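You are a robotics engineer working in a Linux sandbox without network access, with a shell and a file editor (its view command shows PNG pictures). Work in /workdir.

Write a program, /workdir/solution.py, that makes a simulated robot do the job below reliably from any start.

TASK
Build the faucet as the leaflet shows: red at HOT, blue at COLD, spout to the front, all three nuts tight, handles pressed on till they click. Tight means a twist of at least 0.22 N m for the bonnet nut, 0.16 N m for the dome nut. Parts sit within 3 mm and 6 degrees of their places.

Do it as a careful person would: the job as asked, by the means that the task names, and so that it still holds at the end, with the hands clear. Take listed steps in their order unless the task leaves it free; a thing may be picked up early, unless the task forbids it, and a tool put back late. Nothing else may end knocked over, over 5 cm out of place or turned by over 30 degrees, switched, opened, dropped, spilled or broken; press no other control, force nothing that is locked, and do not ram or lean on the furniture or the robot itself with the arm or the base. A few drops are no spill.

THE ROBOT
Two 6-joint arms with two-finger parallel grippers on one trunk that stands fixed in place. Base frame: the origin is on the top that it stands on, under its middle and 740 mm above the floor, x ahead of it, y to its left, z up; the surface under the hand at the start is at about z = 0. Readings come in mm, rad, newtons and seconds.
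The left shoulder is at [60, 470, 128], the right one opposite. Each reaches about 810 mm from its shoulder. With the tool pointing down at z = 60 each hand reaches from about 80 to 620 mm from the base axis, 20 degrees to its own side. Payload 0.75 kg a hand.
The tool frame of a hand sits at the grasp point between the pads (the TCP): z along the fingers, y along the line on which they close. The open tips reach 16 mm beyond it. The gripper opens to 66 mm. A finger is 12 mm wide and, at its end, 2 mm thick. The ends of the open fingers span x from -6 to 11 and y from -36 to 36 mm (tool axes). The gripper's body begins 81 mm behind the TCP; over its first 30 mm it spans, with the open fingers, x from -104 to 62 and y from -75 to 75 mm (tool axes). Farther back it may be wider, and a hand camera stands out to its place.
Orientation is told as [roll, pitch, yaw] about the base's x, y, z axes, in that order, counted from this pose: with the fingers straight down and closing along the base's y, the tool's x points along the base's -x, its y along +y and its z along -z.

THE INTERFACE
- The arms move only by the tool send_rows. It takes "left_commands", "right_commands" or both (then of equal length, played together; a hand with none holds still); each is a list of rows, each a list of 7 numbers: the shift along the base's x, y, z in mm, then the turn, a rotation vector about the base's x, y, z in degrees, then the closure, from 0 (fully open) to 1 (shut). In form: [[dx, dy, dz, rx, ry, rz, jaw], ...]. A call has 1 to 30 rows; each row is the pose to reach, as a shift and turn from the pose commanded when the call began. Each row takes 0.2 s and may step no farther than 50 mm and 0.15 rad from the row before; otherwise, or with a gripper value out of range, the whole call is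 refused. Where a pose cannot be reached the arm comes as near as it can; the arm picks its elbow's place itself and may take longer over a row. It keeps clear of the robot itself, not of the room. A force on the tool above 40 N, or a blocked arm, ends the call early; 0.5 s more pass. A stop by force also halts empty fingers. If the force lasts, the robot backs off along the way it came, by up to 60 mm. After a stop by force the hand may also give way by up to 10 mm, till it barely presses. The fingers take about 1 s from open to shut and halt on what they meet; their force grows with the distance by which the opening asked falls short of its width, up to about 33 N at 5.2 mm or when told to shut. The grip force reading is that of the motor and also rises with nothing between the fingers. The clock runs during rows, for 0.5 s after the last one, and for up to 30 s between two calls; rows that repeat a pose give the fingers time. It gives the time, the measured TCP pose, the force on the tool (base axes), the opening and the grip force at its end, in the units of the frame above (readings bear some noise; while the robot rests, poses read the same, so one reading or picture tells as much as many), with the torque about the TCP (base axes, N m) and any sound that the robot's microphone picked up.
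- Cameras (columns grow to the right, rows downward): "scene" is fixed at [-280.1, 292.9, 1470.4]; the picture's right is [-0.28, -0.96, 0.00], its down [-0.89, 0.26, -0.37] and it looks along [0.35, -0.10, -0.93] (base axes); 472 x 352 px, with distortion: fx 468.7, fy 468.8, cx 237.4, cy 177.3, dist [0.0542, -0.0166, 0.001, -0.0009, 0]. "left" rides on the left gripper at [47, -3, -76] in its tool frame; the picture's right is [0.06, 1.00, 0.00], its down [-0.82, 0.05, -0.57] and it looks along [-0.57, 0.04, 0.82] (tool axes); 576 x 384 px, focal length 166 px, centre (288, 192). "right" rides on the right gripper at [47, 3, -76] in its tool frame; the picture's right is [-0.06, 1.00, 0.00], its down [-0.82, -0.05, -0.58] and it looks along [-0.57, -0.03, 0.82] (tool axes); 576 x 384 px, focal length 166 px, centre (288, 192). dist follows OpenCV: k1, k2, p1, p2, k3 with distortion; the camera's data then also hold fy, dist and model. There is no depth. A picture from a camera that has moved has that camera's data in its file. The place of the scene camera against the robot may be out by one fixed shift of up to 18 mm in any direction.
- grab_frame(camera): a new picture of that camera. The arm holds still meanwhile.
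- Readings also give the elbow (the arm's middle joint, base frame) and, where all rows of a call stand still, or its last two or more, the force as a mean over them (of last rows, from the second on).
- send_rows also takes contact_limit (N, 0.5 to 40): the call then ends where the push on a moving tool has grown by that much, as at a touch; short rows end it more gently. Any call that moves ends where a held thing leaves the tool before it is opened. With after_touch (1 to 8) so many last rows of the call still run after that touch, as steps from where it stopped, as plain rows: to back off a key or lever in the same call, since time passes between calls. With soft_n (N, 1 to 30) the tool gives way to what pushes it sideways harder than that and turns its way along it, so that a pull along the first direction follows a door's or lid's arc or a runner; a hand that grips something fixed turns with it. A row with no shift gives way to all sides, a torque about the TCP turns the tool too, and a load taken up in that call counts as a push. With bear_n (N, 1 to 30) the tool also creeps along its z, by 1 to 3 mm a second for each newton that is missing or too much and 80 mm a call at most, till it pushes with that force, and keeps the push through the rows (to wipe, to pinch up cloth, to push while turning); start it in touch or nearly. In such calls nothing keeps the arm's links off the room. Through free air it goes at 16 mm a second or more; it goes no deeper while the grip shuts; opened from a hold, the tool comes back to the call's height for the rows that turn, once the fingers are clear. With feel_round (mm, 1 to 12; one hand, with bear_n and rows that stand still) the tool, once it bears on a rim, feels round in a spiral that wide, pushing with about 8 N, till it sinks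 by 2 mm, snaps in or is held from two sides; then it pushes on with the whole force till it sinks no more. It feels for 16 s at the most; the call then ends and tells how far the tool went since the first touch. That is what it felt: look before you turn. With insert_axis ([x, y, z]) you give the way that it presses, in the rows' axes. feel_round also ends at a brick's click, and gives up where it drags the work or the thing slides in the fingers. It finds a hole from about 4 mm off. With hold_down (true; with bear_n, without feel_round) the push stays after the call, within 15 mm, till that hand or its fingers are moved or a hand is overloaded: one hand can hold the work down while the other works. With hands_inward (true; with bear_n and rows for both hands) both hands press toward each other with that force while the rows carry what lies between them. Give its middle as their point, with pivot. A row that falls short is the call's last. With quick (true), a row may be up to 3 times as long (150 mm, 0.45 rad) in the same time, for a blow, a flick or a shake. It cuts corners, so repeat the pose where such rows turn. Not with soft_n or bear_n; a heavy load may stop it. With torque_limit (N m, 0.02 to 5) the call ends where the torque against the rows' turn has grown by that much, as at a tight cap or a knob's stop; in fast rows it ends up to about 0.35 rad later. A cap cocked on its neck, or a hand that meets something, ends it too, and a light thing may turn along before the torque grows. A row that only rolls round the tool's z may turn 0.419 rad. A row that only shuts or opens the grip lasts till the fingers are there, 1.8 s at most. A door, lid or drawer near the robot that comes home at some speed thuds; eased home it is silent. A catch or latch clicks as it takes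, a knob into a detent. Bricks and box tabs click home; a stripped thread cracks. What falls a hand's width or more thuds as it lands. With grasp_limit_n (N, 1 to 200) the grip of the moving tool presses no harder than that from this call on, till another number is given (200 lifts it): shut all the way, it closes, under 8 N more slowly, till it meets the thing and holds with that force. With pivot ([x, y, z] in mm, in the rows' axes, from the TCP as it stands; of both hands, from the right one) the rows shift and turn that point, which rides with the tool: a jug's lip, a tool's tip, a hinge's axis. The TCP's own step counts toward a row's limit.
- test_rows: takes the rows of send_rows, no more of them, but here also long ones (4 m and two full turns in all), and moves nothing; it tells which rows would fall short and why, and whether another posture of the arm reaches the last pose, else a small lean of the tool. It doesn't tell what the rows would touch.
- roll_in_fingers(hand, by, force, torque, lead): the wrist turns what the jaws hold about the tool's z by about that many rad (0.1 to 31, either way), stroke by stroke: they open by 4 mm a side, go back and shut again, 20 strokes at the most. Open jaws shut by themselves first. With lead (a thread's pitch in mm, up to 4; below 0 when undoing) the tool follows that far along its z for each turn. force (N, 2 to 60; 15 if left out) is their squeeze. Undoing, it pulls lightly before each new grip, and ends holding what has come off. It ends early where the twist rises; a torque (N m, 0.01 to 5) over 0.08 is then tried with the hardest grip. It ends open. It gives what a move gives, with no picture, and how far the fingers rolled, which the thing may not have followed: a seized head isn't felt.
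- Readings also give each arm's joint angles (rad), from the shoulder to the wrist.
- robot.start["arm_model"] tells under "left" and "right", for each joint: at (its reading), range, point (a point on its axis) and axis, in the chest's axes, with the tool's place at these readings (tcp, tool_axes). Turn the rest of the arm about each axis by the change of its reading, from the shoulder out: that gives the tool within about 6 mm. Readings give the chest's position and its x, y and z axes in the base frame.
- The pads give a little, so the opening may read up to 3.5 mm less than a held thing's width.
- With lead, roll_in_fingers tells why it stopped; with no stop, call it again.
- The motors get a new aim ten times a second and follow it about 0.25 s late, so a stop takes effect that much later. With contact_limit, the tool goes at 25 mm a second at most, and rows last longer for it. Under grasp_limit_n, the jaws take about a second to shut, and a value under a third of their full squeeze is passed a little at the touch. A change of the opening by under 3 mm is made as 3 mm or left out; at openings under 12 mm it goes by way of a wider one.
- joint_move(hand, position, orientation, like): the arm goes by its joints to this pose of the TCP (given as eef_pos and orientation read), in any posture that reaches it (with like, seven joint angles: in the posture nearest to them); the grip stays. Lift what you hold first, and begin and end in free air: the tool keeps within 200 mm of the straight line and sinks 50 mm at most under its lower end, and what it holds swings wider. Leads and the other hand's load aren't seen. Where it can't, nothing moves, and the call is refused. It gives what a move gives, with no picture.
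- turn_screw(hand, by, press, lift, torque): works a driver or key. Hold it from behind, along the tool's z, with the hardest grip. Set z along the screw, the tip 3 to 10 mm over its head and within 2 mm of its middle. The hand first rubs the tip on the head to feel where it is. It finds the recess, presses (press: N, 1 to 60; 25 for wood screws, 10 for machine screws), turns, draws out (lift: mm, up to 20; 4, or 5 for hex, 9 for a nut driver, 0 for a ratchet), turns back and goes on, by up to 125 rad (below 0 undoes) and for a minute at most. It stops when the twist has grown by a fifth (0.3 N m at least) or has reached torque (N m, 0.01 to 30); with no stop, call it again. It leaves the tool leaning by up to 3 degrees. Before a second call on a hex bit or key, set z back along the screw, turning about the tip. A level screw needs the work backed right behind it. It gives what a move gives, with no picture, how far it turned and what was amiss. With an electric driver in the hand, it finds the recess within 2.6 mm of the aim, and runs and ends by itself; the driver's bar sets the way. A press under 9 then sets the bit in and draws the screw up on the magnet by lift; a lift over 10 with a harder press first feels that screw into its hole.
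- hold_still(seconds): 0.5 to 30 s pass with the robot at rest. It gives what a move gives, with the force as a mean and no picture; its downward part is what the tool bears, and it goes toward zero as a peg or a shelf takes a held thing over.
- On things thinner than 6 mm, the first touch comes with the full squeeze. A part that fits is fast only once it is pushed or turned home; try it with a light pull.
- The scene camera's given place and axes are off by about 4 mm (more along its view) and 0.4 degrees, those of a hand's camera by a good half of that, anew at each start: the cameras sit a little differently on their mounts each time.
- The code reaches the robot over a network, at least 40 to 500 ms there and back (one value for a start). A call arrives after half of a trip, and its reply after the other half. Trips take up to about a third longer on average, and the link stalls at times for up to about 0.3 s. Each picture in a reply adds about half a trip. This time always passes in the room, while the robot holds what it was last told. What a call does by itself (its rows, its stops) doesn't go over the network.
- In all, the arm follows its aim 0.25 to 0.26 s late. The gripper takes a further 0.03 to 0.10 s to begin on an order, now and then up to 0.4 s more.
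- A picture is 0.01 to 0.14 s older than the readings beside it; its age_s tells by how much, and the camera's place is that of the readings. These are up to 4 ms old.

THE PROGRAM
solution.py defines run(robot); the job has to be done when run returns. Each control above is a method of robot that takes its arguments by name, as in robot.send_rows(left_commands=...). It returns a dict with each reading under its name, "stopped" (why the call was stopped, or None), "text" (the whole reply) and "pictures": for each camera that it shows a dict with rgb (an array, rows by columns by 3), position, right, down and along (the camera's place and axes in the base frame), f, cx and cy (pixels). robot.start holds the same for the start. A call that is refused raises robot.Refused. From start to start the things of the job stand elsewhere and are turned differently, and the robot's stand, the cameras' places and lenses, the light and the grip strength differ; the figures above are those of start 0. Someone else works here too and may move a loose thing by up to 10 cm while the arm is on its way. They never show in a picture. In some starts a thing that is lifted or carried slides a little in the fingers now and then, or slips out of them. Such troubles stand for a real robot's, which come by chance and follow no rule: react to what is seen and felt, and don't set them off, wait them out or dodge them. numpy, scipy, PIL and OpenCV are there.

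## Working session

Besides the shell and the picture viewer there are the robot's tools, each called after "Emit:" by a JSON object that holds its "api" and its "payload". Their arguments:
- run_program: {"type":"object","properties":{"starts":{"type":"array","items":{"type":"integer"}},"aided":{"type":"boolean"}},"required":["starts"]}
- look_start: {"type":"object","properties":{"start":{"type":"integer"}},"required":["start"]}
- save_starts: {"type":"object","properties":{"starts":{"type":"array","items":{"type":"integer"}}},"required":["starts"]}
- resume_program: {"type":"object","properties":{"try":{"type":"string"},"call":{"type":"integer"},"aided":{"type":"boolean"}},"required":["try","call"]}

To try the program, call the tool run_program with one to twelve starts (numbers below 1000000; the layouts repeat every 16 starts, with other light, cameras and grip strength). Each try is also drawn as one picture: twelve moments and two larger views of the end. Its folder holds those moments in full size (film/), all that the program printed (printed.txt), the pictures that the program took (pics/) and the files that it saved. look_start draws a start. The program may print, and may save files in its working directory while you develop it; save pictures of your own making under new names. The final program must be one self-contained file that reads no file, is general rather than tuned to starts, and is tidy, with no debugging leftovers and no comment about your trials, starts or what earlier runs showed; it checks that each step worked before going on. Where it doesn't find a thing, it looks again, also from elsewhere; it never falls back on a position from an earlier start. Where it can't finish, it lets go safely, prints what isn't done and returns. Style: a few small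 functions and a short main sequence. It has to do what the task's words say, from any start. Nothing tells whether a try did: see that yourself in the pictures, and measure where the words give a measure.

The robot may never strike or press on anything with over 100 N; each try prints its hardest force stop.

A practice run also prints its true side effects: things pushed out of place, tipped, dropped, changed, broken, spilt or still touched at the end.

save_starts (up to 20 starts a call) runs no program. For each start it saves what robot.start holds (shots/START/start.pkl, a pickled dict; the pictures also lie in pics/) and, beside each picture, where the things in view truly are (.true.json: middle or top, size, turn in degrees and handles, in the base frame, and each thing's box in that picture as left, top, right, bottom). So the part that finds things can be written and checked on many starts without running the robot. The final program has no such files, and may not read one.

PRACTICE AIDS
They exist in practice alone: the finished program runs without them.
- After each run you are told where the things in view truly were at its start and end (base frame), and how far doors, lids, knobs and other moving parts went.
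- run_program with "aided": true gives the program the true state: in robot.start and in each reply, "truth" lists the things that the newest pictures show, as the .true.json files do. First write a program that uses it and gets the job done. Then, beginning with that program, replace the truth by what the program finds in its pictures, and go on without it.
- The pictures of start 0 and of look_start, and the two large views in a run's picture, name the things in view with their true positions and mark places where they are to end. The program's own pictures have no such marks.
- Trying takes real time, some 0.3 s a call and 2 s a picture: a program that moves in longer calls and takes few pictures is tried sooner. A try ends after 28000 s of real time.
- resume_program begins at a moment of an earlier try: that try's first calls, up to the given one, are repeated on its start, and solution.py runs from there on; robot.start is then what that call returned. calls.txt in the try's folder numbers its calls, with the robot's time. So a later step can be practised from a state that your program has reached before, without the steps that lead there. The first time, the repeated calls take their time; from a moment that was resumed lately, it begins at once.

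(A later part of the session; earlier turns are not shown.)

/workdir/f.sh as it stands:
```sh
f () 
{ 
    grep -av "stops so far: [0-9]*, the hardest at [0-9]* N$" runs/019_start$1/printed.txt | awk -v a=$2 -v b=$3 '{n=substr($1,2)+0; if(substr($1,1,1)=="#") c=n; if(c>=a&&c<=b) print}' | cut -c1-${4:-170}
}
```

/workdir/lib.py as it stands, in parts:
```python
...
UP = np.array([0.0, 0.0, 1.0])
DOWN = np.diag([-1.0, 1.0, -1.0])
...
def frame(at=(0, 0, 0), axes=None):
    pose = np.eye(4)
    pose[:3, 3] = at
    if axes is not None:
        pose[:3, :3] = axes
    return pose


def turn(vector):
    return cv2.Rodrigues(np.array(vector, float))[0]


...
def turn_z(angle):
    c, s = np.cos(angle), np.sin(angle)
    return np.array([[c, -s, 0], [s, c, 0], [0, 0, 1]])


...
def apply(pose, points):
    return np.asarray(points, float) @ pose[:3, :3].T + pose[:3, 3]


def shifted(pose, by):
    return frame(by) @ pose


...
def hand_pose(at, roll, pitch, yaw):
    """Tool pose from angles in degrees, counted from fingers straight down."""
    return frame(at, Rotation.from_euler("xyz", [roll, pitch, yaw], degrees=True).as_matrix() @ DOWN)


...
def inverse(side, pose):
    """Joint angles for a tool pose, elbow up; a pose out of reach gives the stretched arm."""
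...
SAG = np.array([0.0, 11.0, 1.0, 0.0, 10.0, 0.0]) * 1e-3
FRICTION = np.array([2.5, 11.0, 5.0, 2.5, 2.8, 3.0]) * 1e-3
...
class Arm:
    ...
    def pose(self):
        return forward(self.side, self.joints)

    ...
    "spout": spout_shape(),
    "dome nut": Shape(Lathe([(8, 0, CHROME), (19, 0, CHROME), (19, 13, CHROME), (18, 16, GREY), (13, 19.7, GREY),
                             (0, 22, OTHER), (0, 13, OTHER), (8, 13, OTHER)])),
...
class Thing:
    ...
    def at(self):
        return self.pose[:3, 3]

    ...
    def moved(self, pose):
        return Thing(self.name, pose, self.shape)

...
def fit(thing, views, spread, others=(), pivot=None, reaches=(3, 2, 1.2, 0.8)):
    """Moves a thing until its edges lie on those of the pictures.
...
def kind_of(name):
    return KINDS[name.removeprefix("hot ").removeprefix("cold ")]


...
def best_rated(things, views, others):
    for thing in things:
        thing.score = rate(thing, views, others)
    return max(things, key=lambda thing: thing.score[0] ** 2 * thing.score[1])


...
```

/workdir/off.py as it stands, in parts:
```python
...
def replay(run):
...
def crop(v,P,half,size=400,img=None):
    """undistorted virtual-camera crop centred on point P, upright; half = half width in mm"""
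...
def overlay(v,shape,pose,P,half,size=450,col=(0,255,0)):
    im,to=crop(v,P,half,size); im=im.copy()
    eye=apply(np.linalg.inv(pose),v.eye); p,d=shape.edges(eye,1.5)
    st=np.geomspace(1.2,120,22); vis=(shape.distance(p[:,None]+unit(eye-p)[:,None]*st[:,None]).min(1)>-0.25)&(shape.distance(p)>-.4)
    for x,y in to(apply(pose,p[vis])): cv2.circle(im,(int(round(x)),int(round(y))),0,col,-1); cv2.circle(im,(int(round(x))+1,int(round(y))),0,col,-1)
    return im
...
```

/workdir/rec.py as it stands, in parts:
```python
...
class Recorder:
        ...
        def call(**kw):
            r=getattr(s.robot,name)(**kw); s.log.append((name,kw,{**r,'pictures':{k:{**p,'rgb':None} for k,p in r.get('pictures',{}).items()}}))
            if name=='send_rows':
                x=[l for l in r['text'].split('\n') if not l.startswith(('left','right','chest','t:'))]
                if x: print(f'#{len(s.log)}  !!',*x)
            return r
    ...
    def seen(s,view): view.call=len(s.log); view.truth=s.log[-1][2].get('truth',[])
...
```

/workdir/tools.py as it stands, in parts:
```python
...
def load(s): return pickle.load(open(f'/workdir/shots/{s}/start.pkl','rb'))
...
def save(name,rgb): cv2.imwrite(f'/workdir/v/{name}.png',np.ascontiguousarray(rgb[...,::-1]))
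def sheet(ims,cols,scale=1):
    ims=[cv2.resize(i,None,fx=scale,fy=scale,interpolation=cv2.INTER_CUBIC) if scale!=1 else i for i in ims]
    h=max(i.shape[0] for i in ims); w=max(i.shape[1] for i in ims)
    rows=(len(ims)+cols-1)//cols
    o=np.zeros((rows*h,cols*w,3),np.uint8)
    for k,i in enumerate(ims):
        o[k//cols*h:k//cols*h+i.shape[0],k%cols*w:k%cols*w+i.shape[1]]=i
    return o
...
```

```bash
cd /workdir && cat > /tmp/t.py <<'E'
from off import *
side='left'
def rp(r): return hand_pose(r[side+'_eef_pos'],*np.degrees(r[side+'_orientation']))
for run in sorted(glob.glob('runs/019*'))[1:]:
    D=pickle.load(open(f'{run}/log.pkl','rb'))
    C=frame(D['start'][side+'_eef_pos'],DOWN); segs=[dict(C=[],M=[],info='start',i=0)]; E=np.eye(4)
    for i,(n,k,r) in enumerate(D['log']):
        if side+'_commands' in k:
            rows=np.array(k[side+'_commands']); row=rows[-1]; C0=C; C=frame(C[:3,3]+row[:3],turn(np.radians(row[3:6]))@C[:3,:3])
            if r['stopped']:
                segs.append(dict(C=[],M=[],info=r['stopped'][:45],i=i+1,old=C,old0=C0,new=rp(r))); C=rp(r)
            elif row[6]<0.9 or C[2,3]>170: segs[-1]['C'].append(C); segs[-1]['M'].append(inverse(side,rp(r)))
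    prev=None
    for s in segs[:4]:
        if len(s['C'])<15: prev=None; continue
        real=lambda c,x: frame(c[:3,3]+x[:3],c[:3,:3]@turn(x[3:]*1e-3))
        f=lambda x: np.concatenate([(m-inverse(side,real(c,x))-SAG)/FRICTION for c,m in zip(s['C'],s['M'])])
        x=least_squares(f,np.zeros(6),loss='soft_l1').x
        t=''
        if 'old' in s and prev is not None:
            o=real(s['old'],prev); n=s['new']; z=n[:3,:3].T@o[:3,2]
            t=f"old cmd-new: {o[:3,3]-n[:3,3]} tilt {np.array([-z[1],z[0]])*1e3} read tilt {np.array([-(n[:3,:3].T@-UP)[1],(n[:3,:3].T@-UP)[0]])*1e3}"
        print(run[-2:],s['i'],s['info'][-16:],len(s['C']),x,t); prev=x
E
./py /tmp/t.py
```

```text
33 0 start 55 [-0.5  0.4  1.3 -1.  -0.6  1.5] 
33 166  the torque grew 28 [ 2.6 -2.3  1.7 14.3 -9.2 -7.6] old cmd-new: [ 3.3 -1.1  4.5] tilt [ 15.2 -15.3] read tilt [21.  2.]
33 262 : the torque gre 22 [  1.1  -2.    7.    9.8 -20.7 -10.6] old cmd-new: [ 3.3 -3.4  8.3] tilt [ 22.8 -19.5] read tilt [ 2. -5.]
33 324  the held thing  105 [  0.9  -2.3   7.3 -19.1  -2.7  -1.1] old cmd-new: [-0.3 -5.5 32.5] tilt [-40.3  -4.9] read tilt [-12. -17.]
34 0 start 61 [ 0.1  0.4  1.6 -1.4  0.5  1. ] 
34 186 : the torque gre 33 [ -0.7  -1.7   0.4   5.5  -9.5 -12.6] old cmd-new: [ 1.5 -1.  -0.7] tilt [-3.2 -8.1] read tilt [ 3. 19.]
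34 262 : the torque gre 60 [  1.3  -1.8   1.4   9.7  -2.6 -28.6] old cmd-new: [ 2.6 -2.2  2.1] tilt [25.6 -6.3] read tilt [-0. 23.]
34 434  the force on th 50 [ 0.5 -2.1 -0.2  5.   7.6  1. ] old cmd-new: [ -1.9  -0.8 -11.3] tilt [-3.2 -5. ] read tilt [-26.  -2.]
36 0 start 61 [-1.2  0.3  0.4 -0.7 -0.7 -0.4] 
36 204 : the torque gre 33 [  2.1  -1.7   1.9  12.2 -10.4  -8.9] old cmd-new: [ 1.  -2.4  5.5] tilt [ 17.1 -17.8] read tilt [-33. -26.]
36 288 : the torque gre 113 [  1.5  -1.5   6.1  10.4 -20.2  -8.1] old cmd-new: [ 1.5 -4.2  7.6] tilt [ 20.7 -19.7] read tilt [-66.  -5.]
36 591 : the torque gre 24 [  1.2  -1.9   3.2 -10.3 -14.  -14.6] old cmd-new: [ 0.2 -1.5  6.7] tilt [4.3 2.6] read tilt [-40.9  72.9]
38 0 start 57 [ 0.   0.2  1.6 -2.6 -0.2 -0.1] 
38 237 : the torque gre 34 [  2.   -1.8   6.3  19.2 -14.5  -7.7] old cmd-new: [ 1.6 -2.8 12. ] tilt [ 26. -25.] read tilt [-65.7 -88.9]
38 345 : the torque gre 32 [  2.6  -1.3   4.1  12.2 -14.2 -17. ] old cmd-new: [ 6.  -2.8  6.9] tilt [37.4 -8.7] read tilt [-95.6 -78.9]
39 0 start 64 [-0.1 -0.4  1.4  4.3 -1.9  0.5] 
39 202  the torque grew 36 [  1.   -2.    8.1  -7.7 -23.1  -7.9] old cmd-new: [ 2.2 -2.5 10.2] tilt [-10.5 -20.1] read tilt [60.9 30. ]
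39 296 : the torque gre 30 [  1.6  -2.4   2.8  -0.9 -17.1 -14.9] old cmd-new: [ 4.1 -2.1  5.5] tilt [  1.  -29.4] read tilt [57.8 81.9]
40 0 start 55 [-0.4  0.1  0.3 -2.  -0.   1.3] 
40 167 : the torque gre 36 [  2.8  -1.5   2.3  13.1 -10.5 -13.1] old cmd-new: [ 2.7 -1.6  6.2] tilt [ 19.3 -17.9] read tilt [12. -2.]
40 266  the torque grew 21 [  2.3  -1.6   7.5   4.7 -22.8 -16.9] 
41 0 start 70 [-0.2  0.3  2.7 -2.2 -1.7  1.5] 
41 213 : the torque gre 34 [  2.8  -1.5   2.8  15.4 -12.1 -11.8] old cmd-new: [-0.  -1.7  3.7] tilt [11.5 -8.2] read tilt [-58.9 -28. ]
41 310 : the torque gre 112 [  1.7  -2.2   8.3  11.8 -20.  -10.7] old cmd-new: [ 2.2 -2.3 12. ] tilt [ 20.7 -15.6] read tilt [-95.9  -7. ]
41 625 : the torque gre 26 [ 2.  -1.1  4.5 15.6 14.6 -9.6] old cmd-new: [-0.3 -4.3 10. ] tilt [39.6 38.5] read tilt [ 12. -66.]
42 0 start 77 [ 0.5 -0.4  0.2 -0.2 -1.6  1.7] 
42 240 : the torque gre 34 [  1.9  -2.1   4.3  15.6 -11.5 -13.3] old cmd-new: [ 2.1 -2.1  7.5] tilt [ 24.4 -17. ] read tilt [21.  0.]
42 357  the held thing  31 [-0.1  0.   7.8  7.5 20.7  1.3] 
44 0 start 54 [-0.5  0.3  0.8 -0.9  0.2  1.6] 
44 171  the torque grew 28 [ 2.5 -1.9  1.4 14.4 -8.2 -2.7] old cmd-new: [ 4.4 -0.9  6.5] tilt [ 25.3 -17.6] read tilt [ 2. -2.]
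44 268 : the torque gre 108 [  1.6  -2.    7.7  16.3 -17.7 -14.4] old cmd-new: [ 2.4 -2.1  8.2] tilt [24.  -6.4] read tilt [-21.   1.]
44 574  the torque grew 33 [  2.   -2.1   3.7  -9.4 -19.1 -10.5] old cmd-new: [ 2.  -1.4  8. ] tilt [-0.6  2.1] read tilt [-28.  33.]
46 0 start 82 [-1.1  0.7  2.9  1.6 -1.5  0.3] 
46 235 : the torque gre 33 [  1.3  -2.5   4.8  14.3 -12.4  -7.3] old cmd-new: [-0.9 -0.7  9.5] tilt [15.3 -7.1] read tilt [21. 51.]
47 0 start 93 [ 0.1  0.3  0.9 -2.4 -1.6  3.3] 
```

```bash
cd /workdir && cat >> /tmp/t.py <<'E'
print('----')
X=[];Y=[]
for run in sorted(glob.glob('runs/019*'))[1:]:
    D=pickle.load(open(f'{run}/log.pkl','rb'))
    C=frame(D['start'][side+'_eef_pos'],DOWN); segs=[dict(C=[],M=[],info='start',i=0)]
    for i,(n,k,r) in enumerate(D['log']):
        if side+'_commands' in k:
            row=np.array(k[side+'_commands'][-1]); C=frame(C[:3,3]+row[:3],turn(np.radians(row[3:6]))@C[:3,:3])
            if r['stopped']: segs.append(dict(C=[],M=[],info=r['stopped'][:45],i=i+1,new=rp(r))); C=rp(r)
            elif row[6]<0.9 or C[2,3]>170: segs[-1]['C'].append(C); segs[-1]['M'].append(inverse(side,rp(r)))
    for s in segs[:5]:
        if len(s['C'])<15: continue
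        f=lambda x: np.concatenate([(m-inverse(side,real(c,x))-SAG)/FRICTION for c,m in zip(s['C'],s['M'])])
        x=least_squares(f,np.zeros(6),loss='soft_l1').x
        if 'new' in s:
            q=inverse(side,s['new']); print(run[-2:],s['i'],s['info'][-14:],(q-inverse(side,real(s['new'],x)))*1e3,q[1:3].round(1))
E
./py /tmp/t.py | sed -n '/----/,$p' | head -32
```

```text
----
33 166 he torque grew [ 0.3  2.3  3.2  1.3 11.5  7.2] [0.1 1.9]
33 262 the torque gre [ 0.2 14.   0.2  0.6  8.6 10.7] [0.5 1.3]
33 324 he held thing  [-0.1 12.5  3.5  0.5  3.3  0.5] [0.6 1.3]
33 618 he torque grew [-1.7 10.9 -4.1 -0.2 13.6  6.1] [0.2 1.6]
34 186 the torque gre [ 1.9  2.  -0.2 -1.1  9.2 15.1] [-0.3  2.4]
34 262 the torque gre [-2.6  1.5  3.9  4.2  4.1 23.8] [-0.2  2.3]
34 434 he force on th [-0.1 -1.5  0.2  0.1 10.4 -1.1] [-0.4  2.3]
34 578 he torque grew [-0.1  0.  -0.9  2.  12.9 20.6] [-0.4  2.3]
36 204 the torque gre [ 0.2  4.2  1.3 -0.1 10.6  9.4] [0.1 2. ]
36 288 the torque gre [-1.6 13.8 -2.5  1.5 11.2  6.8] [0.5 1.4]
36 591 the torque gre [ 0.9  6.6  1.5 -0.2  9.3 16.2] [0.2 1.7]
38 237 the torque gre [-1.1 12.8 -0.4  1.5 11.6  7.6] [0.6 1.2]
38 345 the torque gre [ 1.   7.7  3.7 -1.9  7.5 20.2] [0.2 1.8]
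39 202 he torque grew [-0.1 15.6 -1.6  1.  10.4  7. ] [0.7 1. ]
39 296 the torque gre [ 1.6  5.3  2.3 -0.9  9.5 16.5] [0.1 2. ]
40 167 the torque gre [-0.9  3.8  3.3 -0.   9.7 12.2] [0.1 1.9]
40 266 he torque grew [-2.  13.4  3.   0.3  6.8 15.2] [0.5 1.3]
41 213 the torque gre [-0.2  5.7  1.6 -0.2 12.3 12. ] [0.2 1.8]
41 310 the torque gre [ 0.4 12.5  5.5 -0.6  5.4 12.8] [0.6 1.1]
41 625 the torque gre [-2.4  9.5  0.4  3.1 11.1  7.2] [0.3 1.4]
41 684 the torque gre [ 0.3  7.2  4.2 -1.9 10.7  6. ] [0.3 1.5]
42 240 the torque gre [-0.   8.4  3.  -0.6  8.  13.3] [0.3 1.7]
42 357 he held thing  [  0.2  24.  -22.1  -0.5  20.1  -0.9] [0.8 0.4]
42 480 the held thing [-3.2  6.4 -1.3  1.7  9.1  0.8] [-0.2  1.9]
44 171 he torque grew [ 0.1  2.7  1.8  0.6 12.2  2.5] [0.1 1.9]
44 268 the torque gre [-0.9 14.4  1.8  1.7  7.9 13.3] [0.5 1.3]
44 574 he torque grew [-0.3  7.3  1.8  1.2 12.2 10.3] [0.2 1.6]
46 235 the torque gre [-0.3  8.2  3.5  0.5  7.3  6.3] [0.4 1.5]
```

```bash
cd /workdir && cat > /tmp/t.py <<'E'
from off import *
R=[[] for _ in range(6)]
for run in sorted(glob.glob('runs/019*'))[1:]:
  D=pickle.load(open(f'{run}/log.pkl','rb'))
  for side in('left','right'):
    rp=lambda r: hand_pose(r[side+'_eef_pos'],*np.degrees(r[side+'_orientation']))
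    C=frame(D['start'][side+'_eef_pos'],DOWN)
    for i,(n,k,r) in enumerate(D['log']):
        if side+'_commands' in k:
            if r['stopped']: break
            rows=np.array(k[side+'_commands']); P=[C]+[frame(C[:3,3]+row[:3],turn(np.radians(row[3:6]))@C[:3,:3]) for row in rows]; C=P[-1]
            if len(rows)<2 or np.abs(rows[-1]-rows[-2]).max()>1e-6 or (rows[-1,6]>0.9 and C[2,3]<130): continue
            Q=np.array([inverse(side,p) for p in P[-6:]]); m=inverse(side,rp(r)); d=np.diff(Q,axis=0)
            for j in range(6):
                if abs(d[:,j].sum())>0.03 and (np.all(d[:,j]>=-1e-6) or np.all(d[:,j]<=1e-6)): R[j].append([(m-Q[-1])[j]*1e3,np.sign(d[:,j].sum()),*m,int(run[-2:])+100*(side=='right'),abs(d[-2,j])])
for j in range(6):
    A=np.array(R[j]); y,w,q=A[:,0],A[:,1],A[:,2:8]
    s2,s3,s5=np.sin(q[:,1]+.196),np.sin(q[:,1]+q[:,2]),np.sin(q[:,1]+q[:,2]+q[:,4])
    for name,X in(('const',np.c_[np.ones(len(y)),-w]),('full',np.c_[np.ones(len(y)),s2,s3,s5,-w,-w*s2,-w*s3,-w*A[:,9]*10]),('simple',np.c_[np.ones(len(y)),s2,-w,-w*s2])):
        x=least_squares(lambda x:X@x-y,np.zeros(X.shape[1]),loss='soft_l1').x; e=y-X@x
        print(j+1,name,len(y),x,'mad %.1f'%(1.48*np.median(abs(e))),'per run',np.array([np.median(e[A[:,8]==k]) for k in np.unique(A[:,8])[:11]]) if name=='full' else '')
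E
./py /tmp/t.py
```

```text
1 const 326 [0.2 1.3] mad 3.3 per run 
1 full 326 [-10.5  -2.3  12.1   0.9   3.2  -5.8   0.5  -0.9] mad 2.9 per run [-0.1  1.6 -0.9  0.9 -0.3  0.  -0.8  0.  -0.3 -0.6  0.7]
1 simple 326 [ 1.2 -2.3  3.6 -5.5] mad 3.0 per run 
2 const 476 [12.3 10.4] mad 7.8 per run 
2 full 476 [-49.7  17.4  59.6   1.1  -8.1   7.5  17.2   7.3] mad 5.1 per run [-2.1 -1.  -2.1  1.5 -4.1 -3.1 -1.9 -0.2 -1.3 -2.3  0.5]
2 simple 476 [ 7.6 18.6 11.2  5.3] mad 6.4 per run 
3 const 490 [-4.6  5.7] mad 9.0 per run 
3 full 490 [  6.2  -0.7 -11.1 -11.4 -17.4  -5.9  24.1  15.5] mad 8.4 per run [ 2.4  0.4  7.7 -0.6  2.2  5.7 -0.   2.9  1.3  2.5  3.7]
3 simple 490 [-3.8 -1.4  7.2 -4.9] mad 8.8 per run 
4 const 199 [-1.2  2.6] mad 3.5 per run 
4 full 199 [-61.5   1.5  61.2  -0.2  -9.1   0.8  11.7   1.9] mad 3.3 per run [2.1 2.6 1.3 0.1 0.6 4.2 4.5 1.2 1.7 0.1 2.8]
4 simple 199 [-0.8 -1.1  2.4  0.7] mad 3.3 per run 
5 const 498 [13.9  2.8] mad 6.8 per run 
5 full 498 [ 29.4   2.1 -16.9  12.6   7.   -2.   -5.    3.3] mad 6.4 per run [-1.7  0.4 -7.  -0.2 -1.1 -3.2  1.5 -3.3 -1.8 -2.6 -3.5]
5 simple 498 [13.4  1.9  3.5 -2.5] mad 6.9 per run 
6 const 485 [-0.1  4.3] mad 4.9 per run 
6 full 485 [ 43.   -1.6 -43.5   1.4   8.    5.8  -6.4  -0.4] mad 4.5 per run [ 0.3  1.2 -3.4  0.4 -2.4  0.1 -1.2  1.1  0.4 -1.9  3.6]
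6 simple 485 [ 0.2 -0.8  2.2  5.8] mad 4.6 per run 
```

```bash
cd /workdir && . f.sh; f 34 345 422 165 | grep -av "lower:\|base:\|offset"; echo; f 47 40 190 165 | grep -av "lower:\|base:\|offset"; echo;  f 33 310 345 165| grep -av "lower:\|base:\|offset"; echo; f 42 345 385 165| grep -av "lower:\|base:\|offset"
```

```text
#347 held: bearing ring [113.5 263.6 117.4] tilt 0 yaw -68.3 score 0.85/0.83 hand [-0.6 -0.1 12.3] true-seen [0.5 0.4 0.6] foot 117 tilt 1 yaw -164
#358 held: bearing ring [113.1 264.1  66.4] tilt 0 yaw -68.7 score 0.91/0.91 hand [-0.4 -0.1 15.6] true-seen [-0.1 -0.1  3.6] foot 69 tilt 1 yaw -164
#363 inspect: bearing ring [112.8 263.2  65.8] tilt 0 yaw -83.8 score 0.83/0.80 true-seen [0.2 0.8 0.2] foot 66 tilt 0 yaw -164

#363 move: spout left cost 7.5 at [336.2 388.6  38. ] to [113.3 263.4  67.5] tilts 18 14 cpu 77
#365 loose: spout [324.  467.9  23.5] tilt 16 yaw -80.2 score 0.80/0.92 true-seen [ 1.8 -3.5 -3.2] foot -38 tilt 17 yaw 8
#367 loose: spout [322.9 469.6  24.2] tilt 17 yaw -80.2 score 0.80/0.97 true-seen [ 2.1 -4.8 -1.2] foot -38 tilt 17 yaw 8
#370 shut: [331.7 390.8  35.2] miss [-2.3 -0.8 -0.8] F [-0.1  0.   4.5] Tz -0.02 q6 -2.15 gap 27.4
Mishap with the spout: the fingers do not hold it

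#377 move: spout left cost 7.7 at [334.4 383.1  41.6] to [113.3 263.4  67.5] tilts 22 14 cpu 82
#379 loose: spout [321.9 465.   24.7] tilt 16 yaw -79.3 score 0.80/0.94 true-seen [ 0.9 -0.9 -5.1] foot -38 tilt 18 yaw 8
#381 loose: spout [321.3 468.   24.3] tilt 17 yaw -79.2 score 0.79/0.97 true-seen [ 1.9 -3.5 -3. ] foot -38 tilt 18 yaw 8
#384 shut: [331.  388.9  36.6] miss [-1.3 -1.4 -0.7] F [ 1.9 -2.1  2. ] Tz 0.05 q6 -2.16 gap 14.8
#386 held: spout [319.6 469.5  74.3] tilt 18 yaw -78.6 score 0.77/0.99 hand [-73.7  -0.3  33.8] true-seen [ 2.1 -2.9 -2.7] foot 10 tilt 19 yaw 8
#388 held: spout [115.1 264.4 139.5] tilt 1 yaw -84.2 score 0.82/0.99 hand [-74.5  -1.   33.8] true-seen [-0.6 -0.4  2.5] foot 136 tilt 2 yaw 5
#396 held: spout [113.3 265.  117.8] tilt 0 yaw -83.1 score 0.84/0.99 hand [-74.6  -1.3  33.7] true-seen [-0.9 -0.7  2.1] foot 117 tilt 1 yaw 6
#402 held: spout [113.8 266.2 118.9] tilt 0 yaw -82.9 score 0.84/0.99 hand [-74.6  -1.4  33.6] true-seen [-0.7 -1.   2. ] foot 118 tilt 1 yaw 6
#405 held: spout [114.4 265.  117.9] tilt 0 yaw -82.9 score 0.84/0.99 hand [-74.6  -1.6  33.5] true-seen [-0.3 -0.7  2.2] foot 117 tilt 1 yaw 6
#413 held: spout [112.5 265.6  94.2] tilt 1 yaw -82.0 score 0.80/0.99 hand [-75.2  -0.9  32.9] true-seen [-0.3 -2.   2. ] foot 90 tilt 2 yaw 7
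#418 inspect: spout [113.  264.4  89. ] tilt 2 yaw -82.8 score 0.77/0.86 true-seen [-0.9 -1.7  0.1] foot 76 tilt 5 yaw 6

#40 survey: base [222.4  56.5   0. ] [('spout', 0.59), ('hot handle', 0.62), ('cold handle', 0.74), ('hot cartridge', 0.35), ('cold cartridge', 0.31), ('bonnet nut',

#40 move: hot cartridge left cost 3.7 at [348.5 209.4  39. ] to [324.   57.6  60. ] tilts 0 0 cpu 44
#43 loose: hot cartridge [348.3 210.5  -0.1] tilt 0 yaw 0.0 score 0.81/0.56 true-seen [-0.3 -0.5 -0.4] foot 0 tilt 0 yaw 17
#45 loose: hot cartridge [348.4 210.6  -0.4] tilt 0 yaw 0.0 score 0.80/0.62 true-seen [-0.4 -0.6 -0.1] foot 0 tilt 0 yaw 17
#48 shut: [347.7 211.4  38.1] miss [-0.7  0.9 -0.6] F [ 0.7 -0.6  4.2] Tz -0.01 q6 -2.05 gap 14.5
#50 held: hot cartridge [347.7 211.6  46.8] tilt 0 yaw -0.1 score 0.78/0.71 hand [-0.3 -0.1 40.6] true-seen [-0.7 -1.6  2.7] foot 49 tilt 0 yaw 18
#53 held: hot cartridge [324.6  57.8  90.8] tilt 0 yaw 90.1 score 0.80/0.63 hand [-0.3 -0.  40.2] true-seen [1.4 0.2 2.7] foot 93 tilt 0 yaw 108
#56 held: hot cartridge [324.4  57.5  77.4] tilt 0 yaw 90.2 score 0.77/0.62 hand [-0.5  0.  40.5] true-seen [ 1.6 -0.4  2.1] foot 80 tilt 0 yaw 108
#63 held: hot cartridge [323.5  57.8  61.3] tilt 0 yaw 90.3 score 0.77/0.62 hand [-0.5  0.  40.5] true-seen [ 1.5 -0.6  2.2] foot 64 tilt 1 yaw 108
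#68 inspect: hot cartridge [323.1  57.3  59.6] tilt 0 yaw 90.6 score 0.53/0.29 true-seen [ 0.9  0.6 -0.1] foot 60 tilt 0 yaw 108
Mishap with the hot cartridge: it is not on its place

#72 move: hot cartridge left cost 3.7 at [324.1  57.6  99. ] to [323.2  57.1  60.2] tilts 0 0 cpu 50
#74 loose: hot cartridge [324.7  58.6  59.9] tilt 0 yaw 0.0 score 0.64/0.47 true-seen [-0.7 -0.6 -0.4] foot 60 tilt 0 yaw 108
#76 loose: hot cartridge [328.9  60.3  59.9] tilt 0 yaw 0.0 score 0.63/0.35 true-seen [-4.8 -2.3 -0.4] foot 60 tilt 0 yaw 108
#81 shut: [333.6  61.9  99.6] miss [4.7 1.6 0.7] F [ 1.3 -0.6  1.8] Tz 0.06 q6 1.89 gap 0.0
Mishap with the hot cartridge: the fingers do not hold it
#86 inspect: hot cartridge [323.4  57.7  60.2] tilt 0 yaw 90.7 score 0.51/0.21 true-seen [ 0.5 -0.6 -0.7] foot 60 tilt 0 yaw 115
Mishap with the hot cartridge: it is not on its place

#90 move: hot cartridge left cost 3.7 at [324.1  57.2  99. ] to [323.5  57.6  60.7] tilts 0 0 cpu 54
#93 loose: hot cartridge [324.7  57.3  59.9] tilt 0 yaw 0.0 score 0.67/0.70 true-seen [-0.6 -0.3 -0.4] foot 60 tilt 0 yaw 115
#95 loose: hot cartridge [324.9  57.1  60. ] tilt 0 yaw 0.0 score 0.68/0.70 true-seen [-0.8 -0.1 -0.5] foot 60 tilt 0 yaw 115
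#98 shut: [324.5  57.8  98.4] miss [-0.4  0.7 -0.6] F [-1.   2.2  2.6] Tz 0.01 q6 2.66 gap 14.5
#100 held: hot cartridge [323.8  57.6 103.1] tilt 0 yaw -0.1 score 0.76/0.71 hand [-0.8  0.  41.6] true-seen [ 0.1 -0.5  1.4] foot 104 tilt 1 yaw 116
#102 held: hot cartridge [323.2  58.2  88.4] tilt 0 yaw 15.8 score 0.78/0.67 hand [-2.1 -0.  44.5] true-seen [ 1.8 -1.2  4.1] foot 92 tilt 1 yaw 132
#108 held: hot cartridge [325.   57.6  78.7] tilt 0 yaw 16.0 score 0.76/0.67 hand [-2.  -0.  43.6] true-seen [ 1.  -0.6  2.8] foot 82 tilt 1 yaw 133
#112 rock: [326.4  55.6 116.1] miss [-0.2 -1.3  3.7] F [ 5.  -6.8  1.9] Tz -0.01 q6 2.39 gap 14.5
#113 rock: [326.5  55.1 116.1] miss [-0.1 -1.8  3.7] F [ 3.6 -5.2  2.1] Tz 0.01 q6 2.39 gap 14.5
#114 rock: [324.8  56.4 114.8] miss [-1.8 -0.5  2.4] F [ 6.2 -9.3  3.5] Tz 0.01 q6 2.40 gap 14.5
#116 rock: [324.9  57.  111. ] miss [-1.7  0.1  1.6] F [ 4.3 -7.3  0.2] Tz 0.01 q6 2.39 gap 14.5
#119 held: hot cartridge [323.9  57.6  61.1] tilt 0 yaw 15.7 score 0.77/0.64 hand [-1.9  0.1 43.5] true-seen [ 1.1 -0.6  3.4] foot 64 tilt 1 yaw 132
#124 inspect: hot cartridge [323.2  57.4  58.8] tilt 0 yaw 90.7 score 0.53/0.27 true-seen [ 0.7 -0.4  0.7] foot 60 tilt 0 yaw 132
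Mishap with the hot cartridge: it is not on its place

#128 move: hot cartridge left cost 3.7 at [325.   57.3  99. ] to [323.   57.3  60.1] tilts 0 0 cpu 60
#131 loose: hot cartridge [325.   57.9  59.8] tilt 0 yaw 0.0 score 0.69/0.65 true-seen [-1.  -0.9 -0.3] foot 60 tilt 0 yaw 132
#133 loose: hot cartridge [325.1  57.6  59.8] tilt 0 yaw 0.0 score 0.72/0.65 true-seen [-1.  -0.6 -0.3] foot 60 tilt 0 yaw 132
#136 shut: [324.8  57.5  97.8] miss [-0.3 -0.1 -1.1] F [ 2.2 -2.7  5.1] Tz 0.01 q6 2.41 gap 14.5
#138 held: hot cartridge [323.7  57.7 106.6] tilt 0 yaw 0.2 score 0.72/0.68 hand [-1.   0.1 39. ] true-seen [0.3 0.4 0.9] foot 108 tilt 0 yaw 133
#140 held: hot cartridge [322.9  58.1  89.5] tilt 0 yaw 1.1 score 0.78/0.68 hand [-2.3  0.  41.3] true-seen [ 1.2 -1.1  3. ] foot 93 tilt 0 yaw 133
#146 held: hot cartridge [324.   57.9  78.5] tilt 0 yaw 0.9 score 0.78/0.63 hand [-2.1  0.1 40.8] true-seen [ 1.1 -1.   3. ] foot 81 tilt 0 yaw 133
#151 rock: [325.1  57.7 106.6] miss [-1.2  0.6  0. ] F [ 4.2 -4.9 -0.9] Tz -0.02 q6 2.40 gap 14.5
#154 held: hot cartridge [323.4  57.6  62. ] tilt 0 yaw 0.6 score 0.78/0.62 hand [-2.2  0.1 40.9] true-seen [ 0.7 -0.6  2.5] foot 65 tilt 0 yaw 133
#159 inspect: hot cartridge [323.7  57.2  58.7] tilt 0 yaw 90.6 score 0.55/0.22 true-seen [ 0.2 -0.3  0.8] foot 60 tilt 0 yaw 133
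Mishap with the hot cartridge: it is not on its place

#163 move: hot cartridge left cost 3.7 at [324.5  57.3  98.9] to [323.5  57.2  60.1] tilts 0 0 cpu 65
#166 loose: hot cartridge [324.8  58.   59.9] tilt 0 yaw 0.0 score 0.65/0.68 true-seen [-0.7 -1.  -0.4] foot 60 tilt 0 yaw 133
#168 loose: hot cartridge [324.9  58.   59.7] tilt 0 yaw 0.0 score 0.72/0.64 true-seen [-0.8 -1.  -0.2] foot 60 tilt 0 yaw 133
#171 shut: [324.   58.1  97.2] miss [-0.9  0.1 -1.5] F [ 0.6 -1.3  4.5] Tz -0.02 q6 2.40 gap 14.5
#173 held: hot cartridge [323.3  59.5 106.8] tilt 1 yaw 0.0 score 0.73/0.68 hand [-1.1 -0.  38.1] true-seen [-0.4 -0.3  0.7] foot 108 tilt 1 yaw 131
#175 held: hot cartridge [322.6  58.2  89.6] tilt 0 yaw 0.9 score 0.79/0.68 hand [-2.4 -0.1 40.5] true-seen [ 1.5 -1.3  2.9] foot 93 tilt 1 yaw 132
#180 held: hot cartridge [324.8  58.   79.5] tilt 0 yaw 0.5 score 0.78/0.66 hand [-2.3 -0.1 40.1] true-seen [ 1.2 -0.9  3. ] foot 82 tilt 0 yaw 132
#185 rock: [324.5  57.4 108.8] miss [-2.1  0.5  2.6] F [ 4.6 -8.5  1.3] Tz -0.03 q6 2.39 gap 14.5
#186 rock: [325.1  57.  102.4] miss [-1.5  0.1 -3.8] F [ 2.5 -6.5 -2.3] Tz -0.01 q6 2.40 gap 14.5
#189 held: hot cartridge [323.6  57.6  62.1] tilt 0 yaw 0.7 score 0.75/0.65 hand [-2.1 -0.  39.8] true-seen [ 0.5 -0.6  2.4] foot 65 tilt 0 yaw 132

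#313 inspect: bell cover [354.6 267.5  59.5] tilt 1 yaw 177.7 score 0.75/0.97 true-seen [-3.6  2.3  0.5] foot 60 tilt 0 yaw -157

#313 move: bell cover left cost 4.3 at [244.    0.3  25. ] to [346.7  64.   60.7] tilts 0 0 cpu 69
#315 loose: bell cover [244.3   0.    0.8] tilt 0 yaw 0.0 score 0.79/0.98 true-seen [-2.3  2.  -0.8] foot 0 tilt 0 yaw 92
#317 loose: bell cover [244.7   0.3   0.6] tilt 0 yaw 0.0 score 0.64/1.00 true-seen [-2.7  1.7 -0.6] foot 0 tilt 0 yaw 92
#323 shut: [244.8   0.9  25.7] miss [0.1 0.6 0.1] F [ 1.2 -2.6  6.7] Tz 0.01 q6 1.42 gap 43.2
#324  !! stopped in row 6 (left hand): the held thing left the tool; the commanded pose is now the measured one
Mishap with the bell cover: stopped in row 6 (left hand): the held thing left the tool; the commanded pose is now the measured one

#332 move: bell cover left cost 4.3 at [244.1  -0.1  25.1] to [346.7  64.   60.7] tilts 0 0 cpu 71
#335 loose: bell cover [244.    0.    0.7] tilt 0 yaw 0.0 score 0.82/0.99 true-seen [-2.   2.  -0.7] foot 0 tilt 0 yaw 92
#337 loose: bell cover [244.5   0.3   0.7] tilt 0 yaw 0.0 score 0.68/1.00 true-seen [-2.5  1.7 -0.7] foot 0 tilt 0 yaw 92
#341 shut: [244.1   1.1  25.3] miss [-0.4  0.8 -0.4] F [-2.   3.   5.3] Tz -0.04 q6 1.41 gap 43.2
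#343 held: bell cover [244.2  -0.4  48.2] tilt 0 yaw -0.0 score 0.71/0.99 hand [-1.2 -0.  25.1] true-seen [-2.2  2.4 -0.2] foot 48 tilt 0 yaw 92

#346 loose: bell cover [284.9 -84.4  -0.6] tilt 0 yaw 0.0 score 0.77/0.90 true-seen [-1.9  0.4  0.6] foot 0 tilt 0 yaw -75
#348 loose: bell cover [284.6 -84.3  -1. ] tilt 0 yaw 0.0 score 0.76/0.92 true-seen [-1.6  0.3  1. ] foot 0 tilt 0 yaw -75
#354 shut: [287.4 -87.4  27.5] miss [ 2.8 -6.2  3.9] F [ 0.9 -1.2  2.7] Tz -0.02 q6 -2.68 gap 41.6
#356 held: bell cover [285.1 -81.   38.7] tilt 2 yaw -0.3 score 0.79/0.86 hand [-9.7  0.3 27.5] true-seen [-2.3  0.4  2.3] foot 40 tilt 1 yaw -75
#357  !! stopped in row 5 (left hand): the held thing left the tool; the commanded pose is now the measured one
Mishap with the bell cover: stopped in row 5 (left hand): the held thing left the tool; the commanded pose is now the measured one

#365 move: bell cover right cost 8.3 at [ 583.  -120.5   24.7] to [240.   0.  -0.] tilts 15 15 cpu 84
#369 loose: bell cover [ 585.3 -117.2    0.6] tilt 0 yaw 0.0 score 0.79/1.00 true-seen [-3.3 -0.8 -0.6] foot 0 tilt 0 yaw -102
#371 loose: bell cover [ 585.8 -117.2    1. ] tilt 0 yaw 0.0 score 0.79/0.99 true-seen [-3.8 -0.8 -1. ] foot 0 tilt 0 yaw -102
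#376 shut: [ 586.  -118.7   25.7] miss [2.4 0.7 0.1] F [-8.  -4.8  0.5] Tz 0.00 q6 2.92 gap 42.5
#378 held: bell cover [ 584.5 -119.9   47.6] tilt 1 yaw 0.1 score 0.80/0.96 hand [-6.4  0.1 24.2] true-seen [-3.7 -0.2 -0.6] foot 47 tilt 1 yaw -101
#382 held: bell cover [239.4  -5.4  37.2] tilt 1 yaw 0.5 score 0.80/0.90 hand [-6.  -0.2 24.5] true-seen [-3.4  1.3 -2.2] foot 35 tilt 0 yaw -100
```

```bash
cd /workdir && cat > show.py <<'E'
"""show.py out run:call[:half] ... : crops with the fitted model of that call"""
from off import *
import sys
ims=[];cache={}
for a in sys.argv[2:]:
    run,call,*h=a.split(':'); run=glob.glob(f'/workdir/runs/{run.replace("_","_start")}')[0].split('/')[-1]
    if run not in cache: cache[run]=replay(run)
    D,arms,views=cache[run]; v=max((v for v in views if v.call<=int(call)),key=lambda v:v.call)
    fits=[n for n in D['notes'] if n[1]=='fit' and n[3]==v.call]
    if not fits or h==['full']: ims.append(cv2.resize(v.rgb,(600,400))[:,100:500] if h!=['full'] else cv2.resize(v.rgb,(400,400))); continue
    n=fits[-1]; th=Thing(n[4],n[5]); half=float(h[0]) if h else th.shape.size*1.8
    ims+=[crop(v,th.middle,half,400)[0],overlay(v,th.shape,th.pose,th.middle,half,400)]
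save(sys.argv[1],sheet([cv2.resize(i,(300,300)) for i in ims],4,1))
E
./py show.py a 019_47:68 019_42:66 019_39:345 019_47:252 019_46:271 019_40:276
```

```text
(no output)
```

View /workdir/v/a.png

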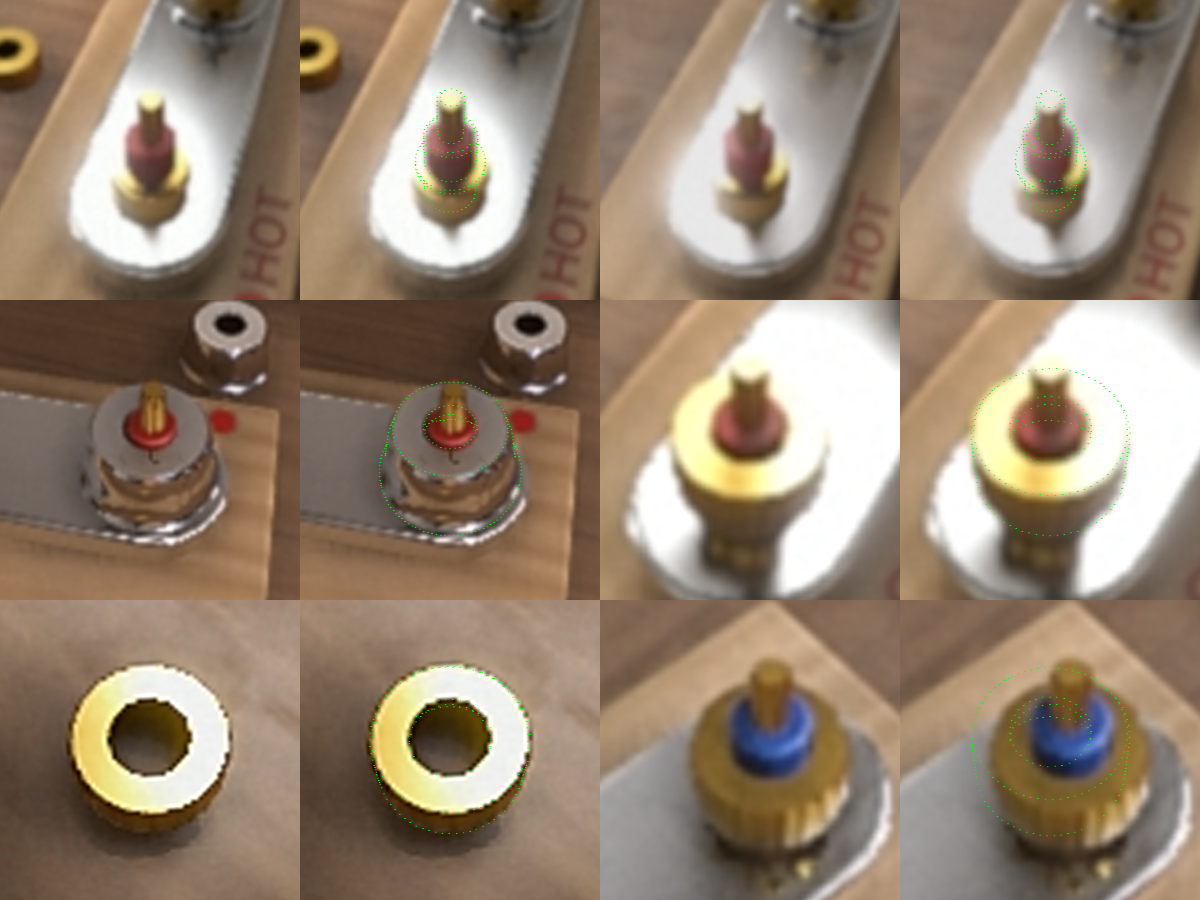

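```bash
cd /workdir && ./py show.py a 019_42:492:60 019_42:503:full 019_42:505:full 019_42:507:full 019_34:367:110 && cat > /tmp/t.py <<'E'
from off import *
import collections
S=collections.defaultdict(list)
NEXT={'cartridge':['bonnet nut'],'bonnet nut':['bell cover'],'bell cover':['hot handle'],'bearing ring':['spout'],'spout':['dome nut']}
UNDER={'cartridge':[],'bonnet nut':['hot cartridge'],'bell cover':['hot cartridge','bonnet nut'],'bearing ring':[],'spout':['bearing ring']}
for run in sorted(glob.glob('runs/019*'))[1:]:
    D,arms,views=replay(run.split('/')[1]); V={v.call:v for v in views}; base=None; seen=set()
    for n in D['notes']:
        if n[1]!='fit': continue
        if n[2]=='base': base=Thing('base',n[5])
        k=n[4].replace('hot ','').replace('cold ','')
        if n[2]=='inspect' and k in NEXT and n[3]<700:
            v=V[n[3]]; x=round(apply(np.linalg.inv(base.pose),n[5][:3,3])[0]/101.6)*101.6
            if (k,x) in seen: continue
            seen.add((k,x))
            P=lambda name: Thing(name,base.pose@frame((x,0,kind_of(name).home),turn_z(-np.pi/2)))
            others=[base,Thing(n[4],n[5])]+[P(u) for u in UNDER[k]]
            tests=[(NEXT[k][0],others)]
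            if k=='bearing ring': 
                pass
            for name,oth in tests:
                part=P(name); kind=kind_of(name)
                starts=[shifted(part.pose,l*UP) for l in np.arange(0,kind.entry-kind.home+4,4)]
                s=best_rated([fit(part.moved(st),[v],[.7,.7,2,.02,.02,.1*(kind.turns<24)],oth,frame(st[:3,3])) for st in starts],[v],oth)
                S[name].append((*s.score,s.at[2]-part.at[2]))
    # empty seats and post: from the first views with the base in sight
for k,v in S.items():
    a=np.array(v); print(k,len(a),'edge',np.sort(a[:,0])[::-1][:6].round(2).tolist(),'paint',a[np.argsort(-a[:,0])[:6],1].round(2).tolist(),'maxprod %.2f'%(a[:,0]*a[:,1]).max())
E
./py /tmp/t.py
```

```text
bonnet nut 22 edge [0.56, 0.55, 0.53, 0.53, 0.53, 0.52] paint [0.4, 0.44, 0.53, 0.41, 0.39, 0.4] maxprod 0.29
bell cover 20 edge [0.61, 0.6, 0.6, 0.6, 0.56, 0.56] paint [0.16, 0.29, 0.23, 0.28, 0.0, 0.05] maxprod 0.24
hot handle 14 edge [0.36, 0.35, 0.35, 0.35, 0.35, 0.33] paint [0.3, 0.17, 0.17, 0.3, 0.05, 0.3] maxprod 0.11
spout 5 edge [0.49, 0.42, 0.38, 0.29, 0.26] paint [0.38, 0.33, 0.15, 0.18, 0.37] maxprod 0.19
dome nut 5 edge [0.7, 0.7, 0.7, 0.66, 0.61] paint [0.39, 0.42, 0.45, 0.48, 0.46] maxprod 0.32
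```

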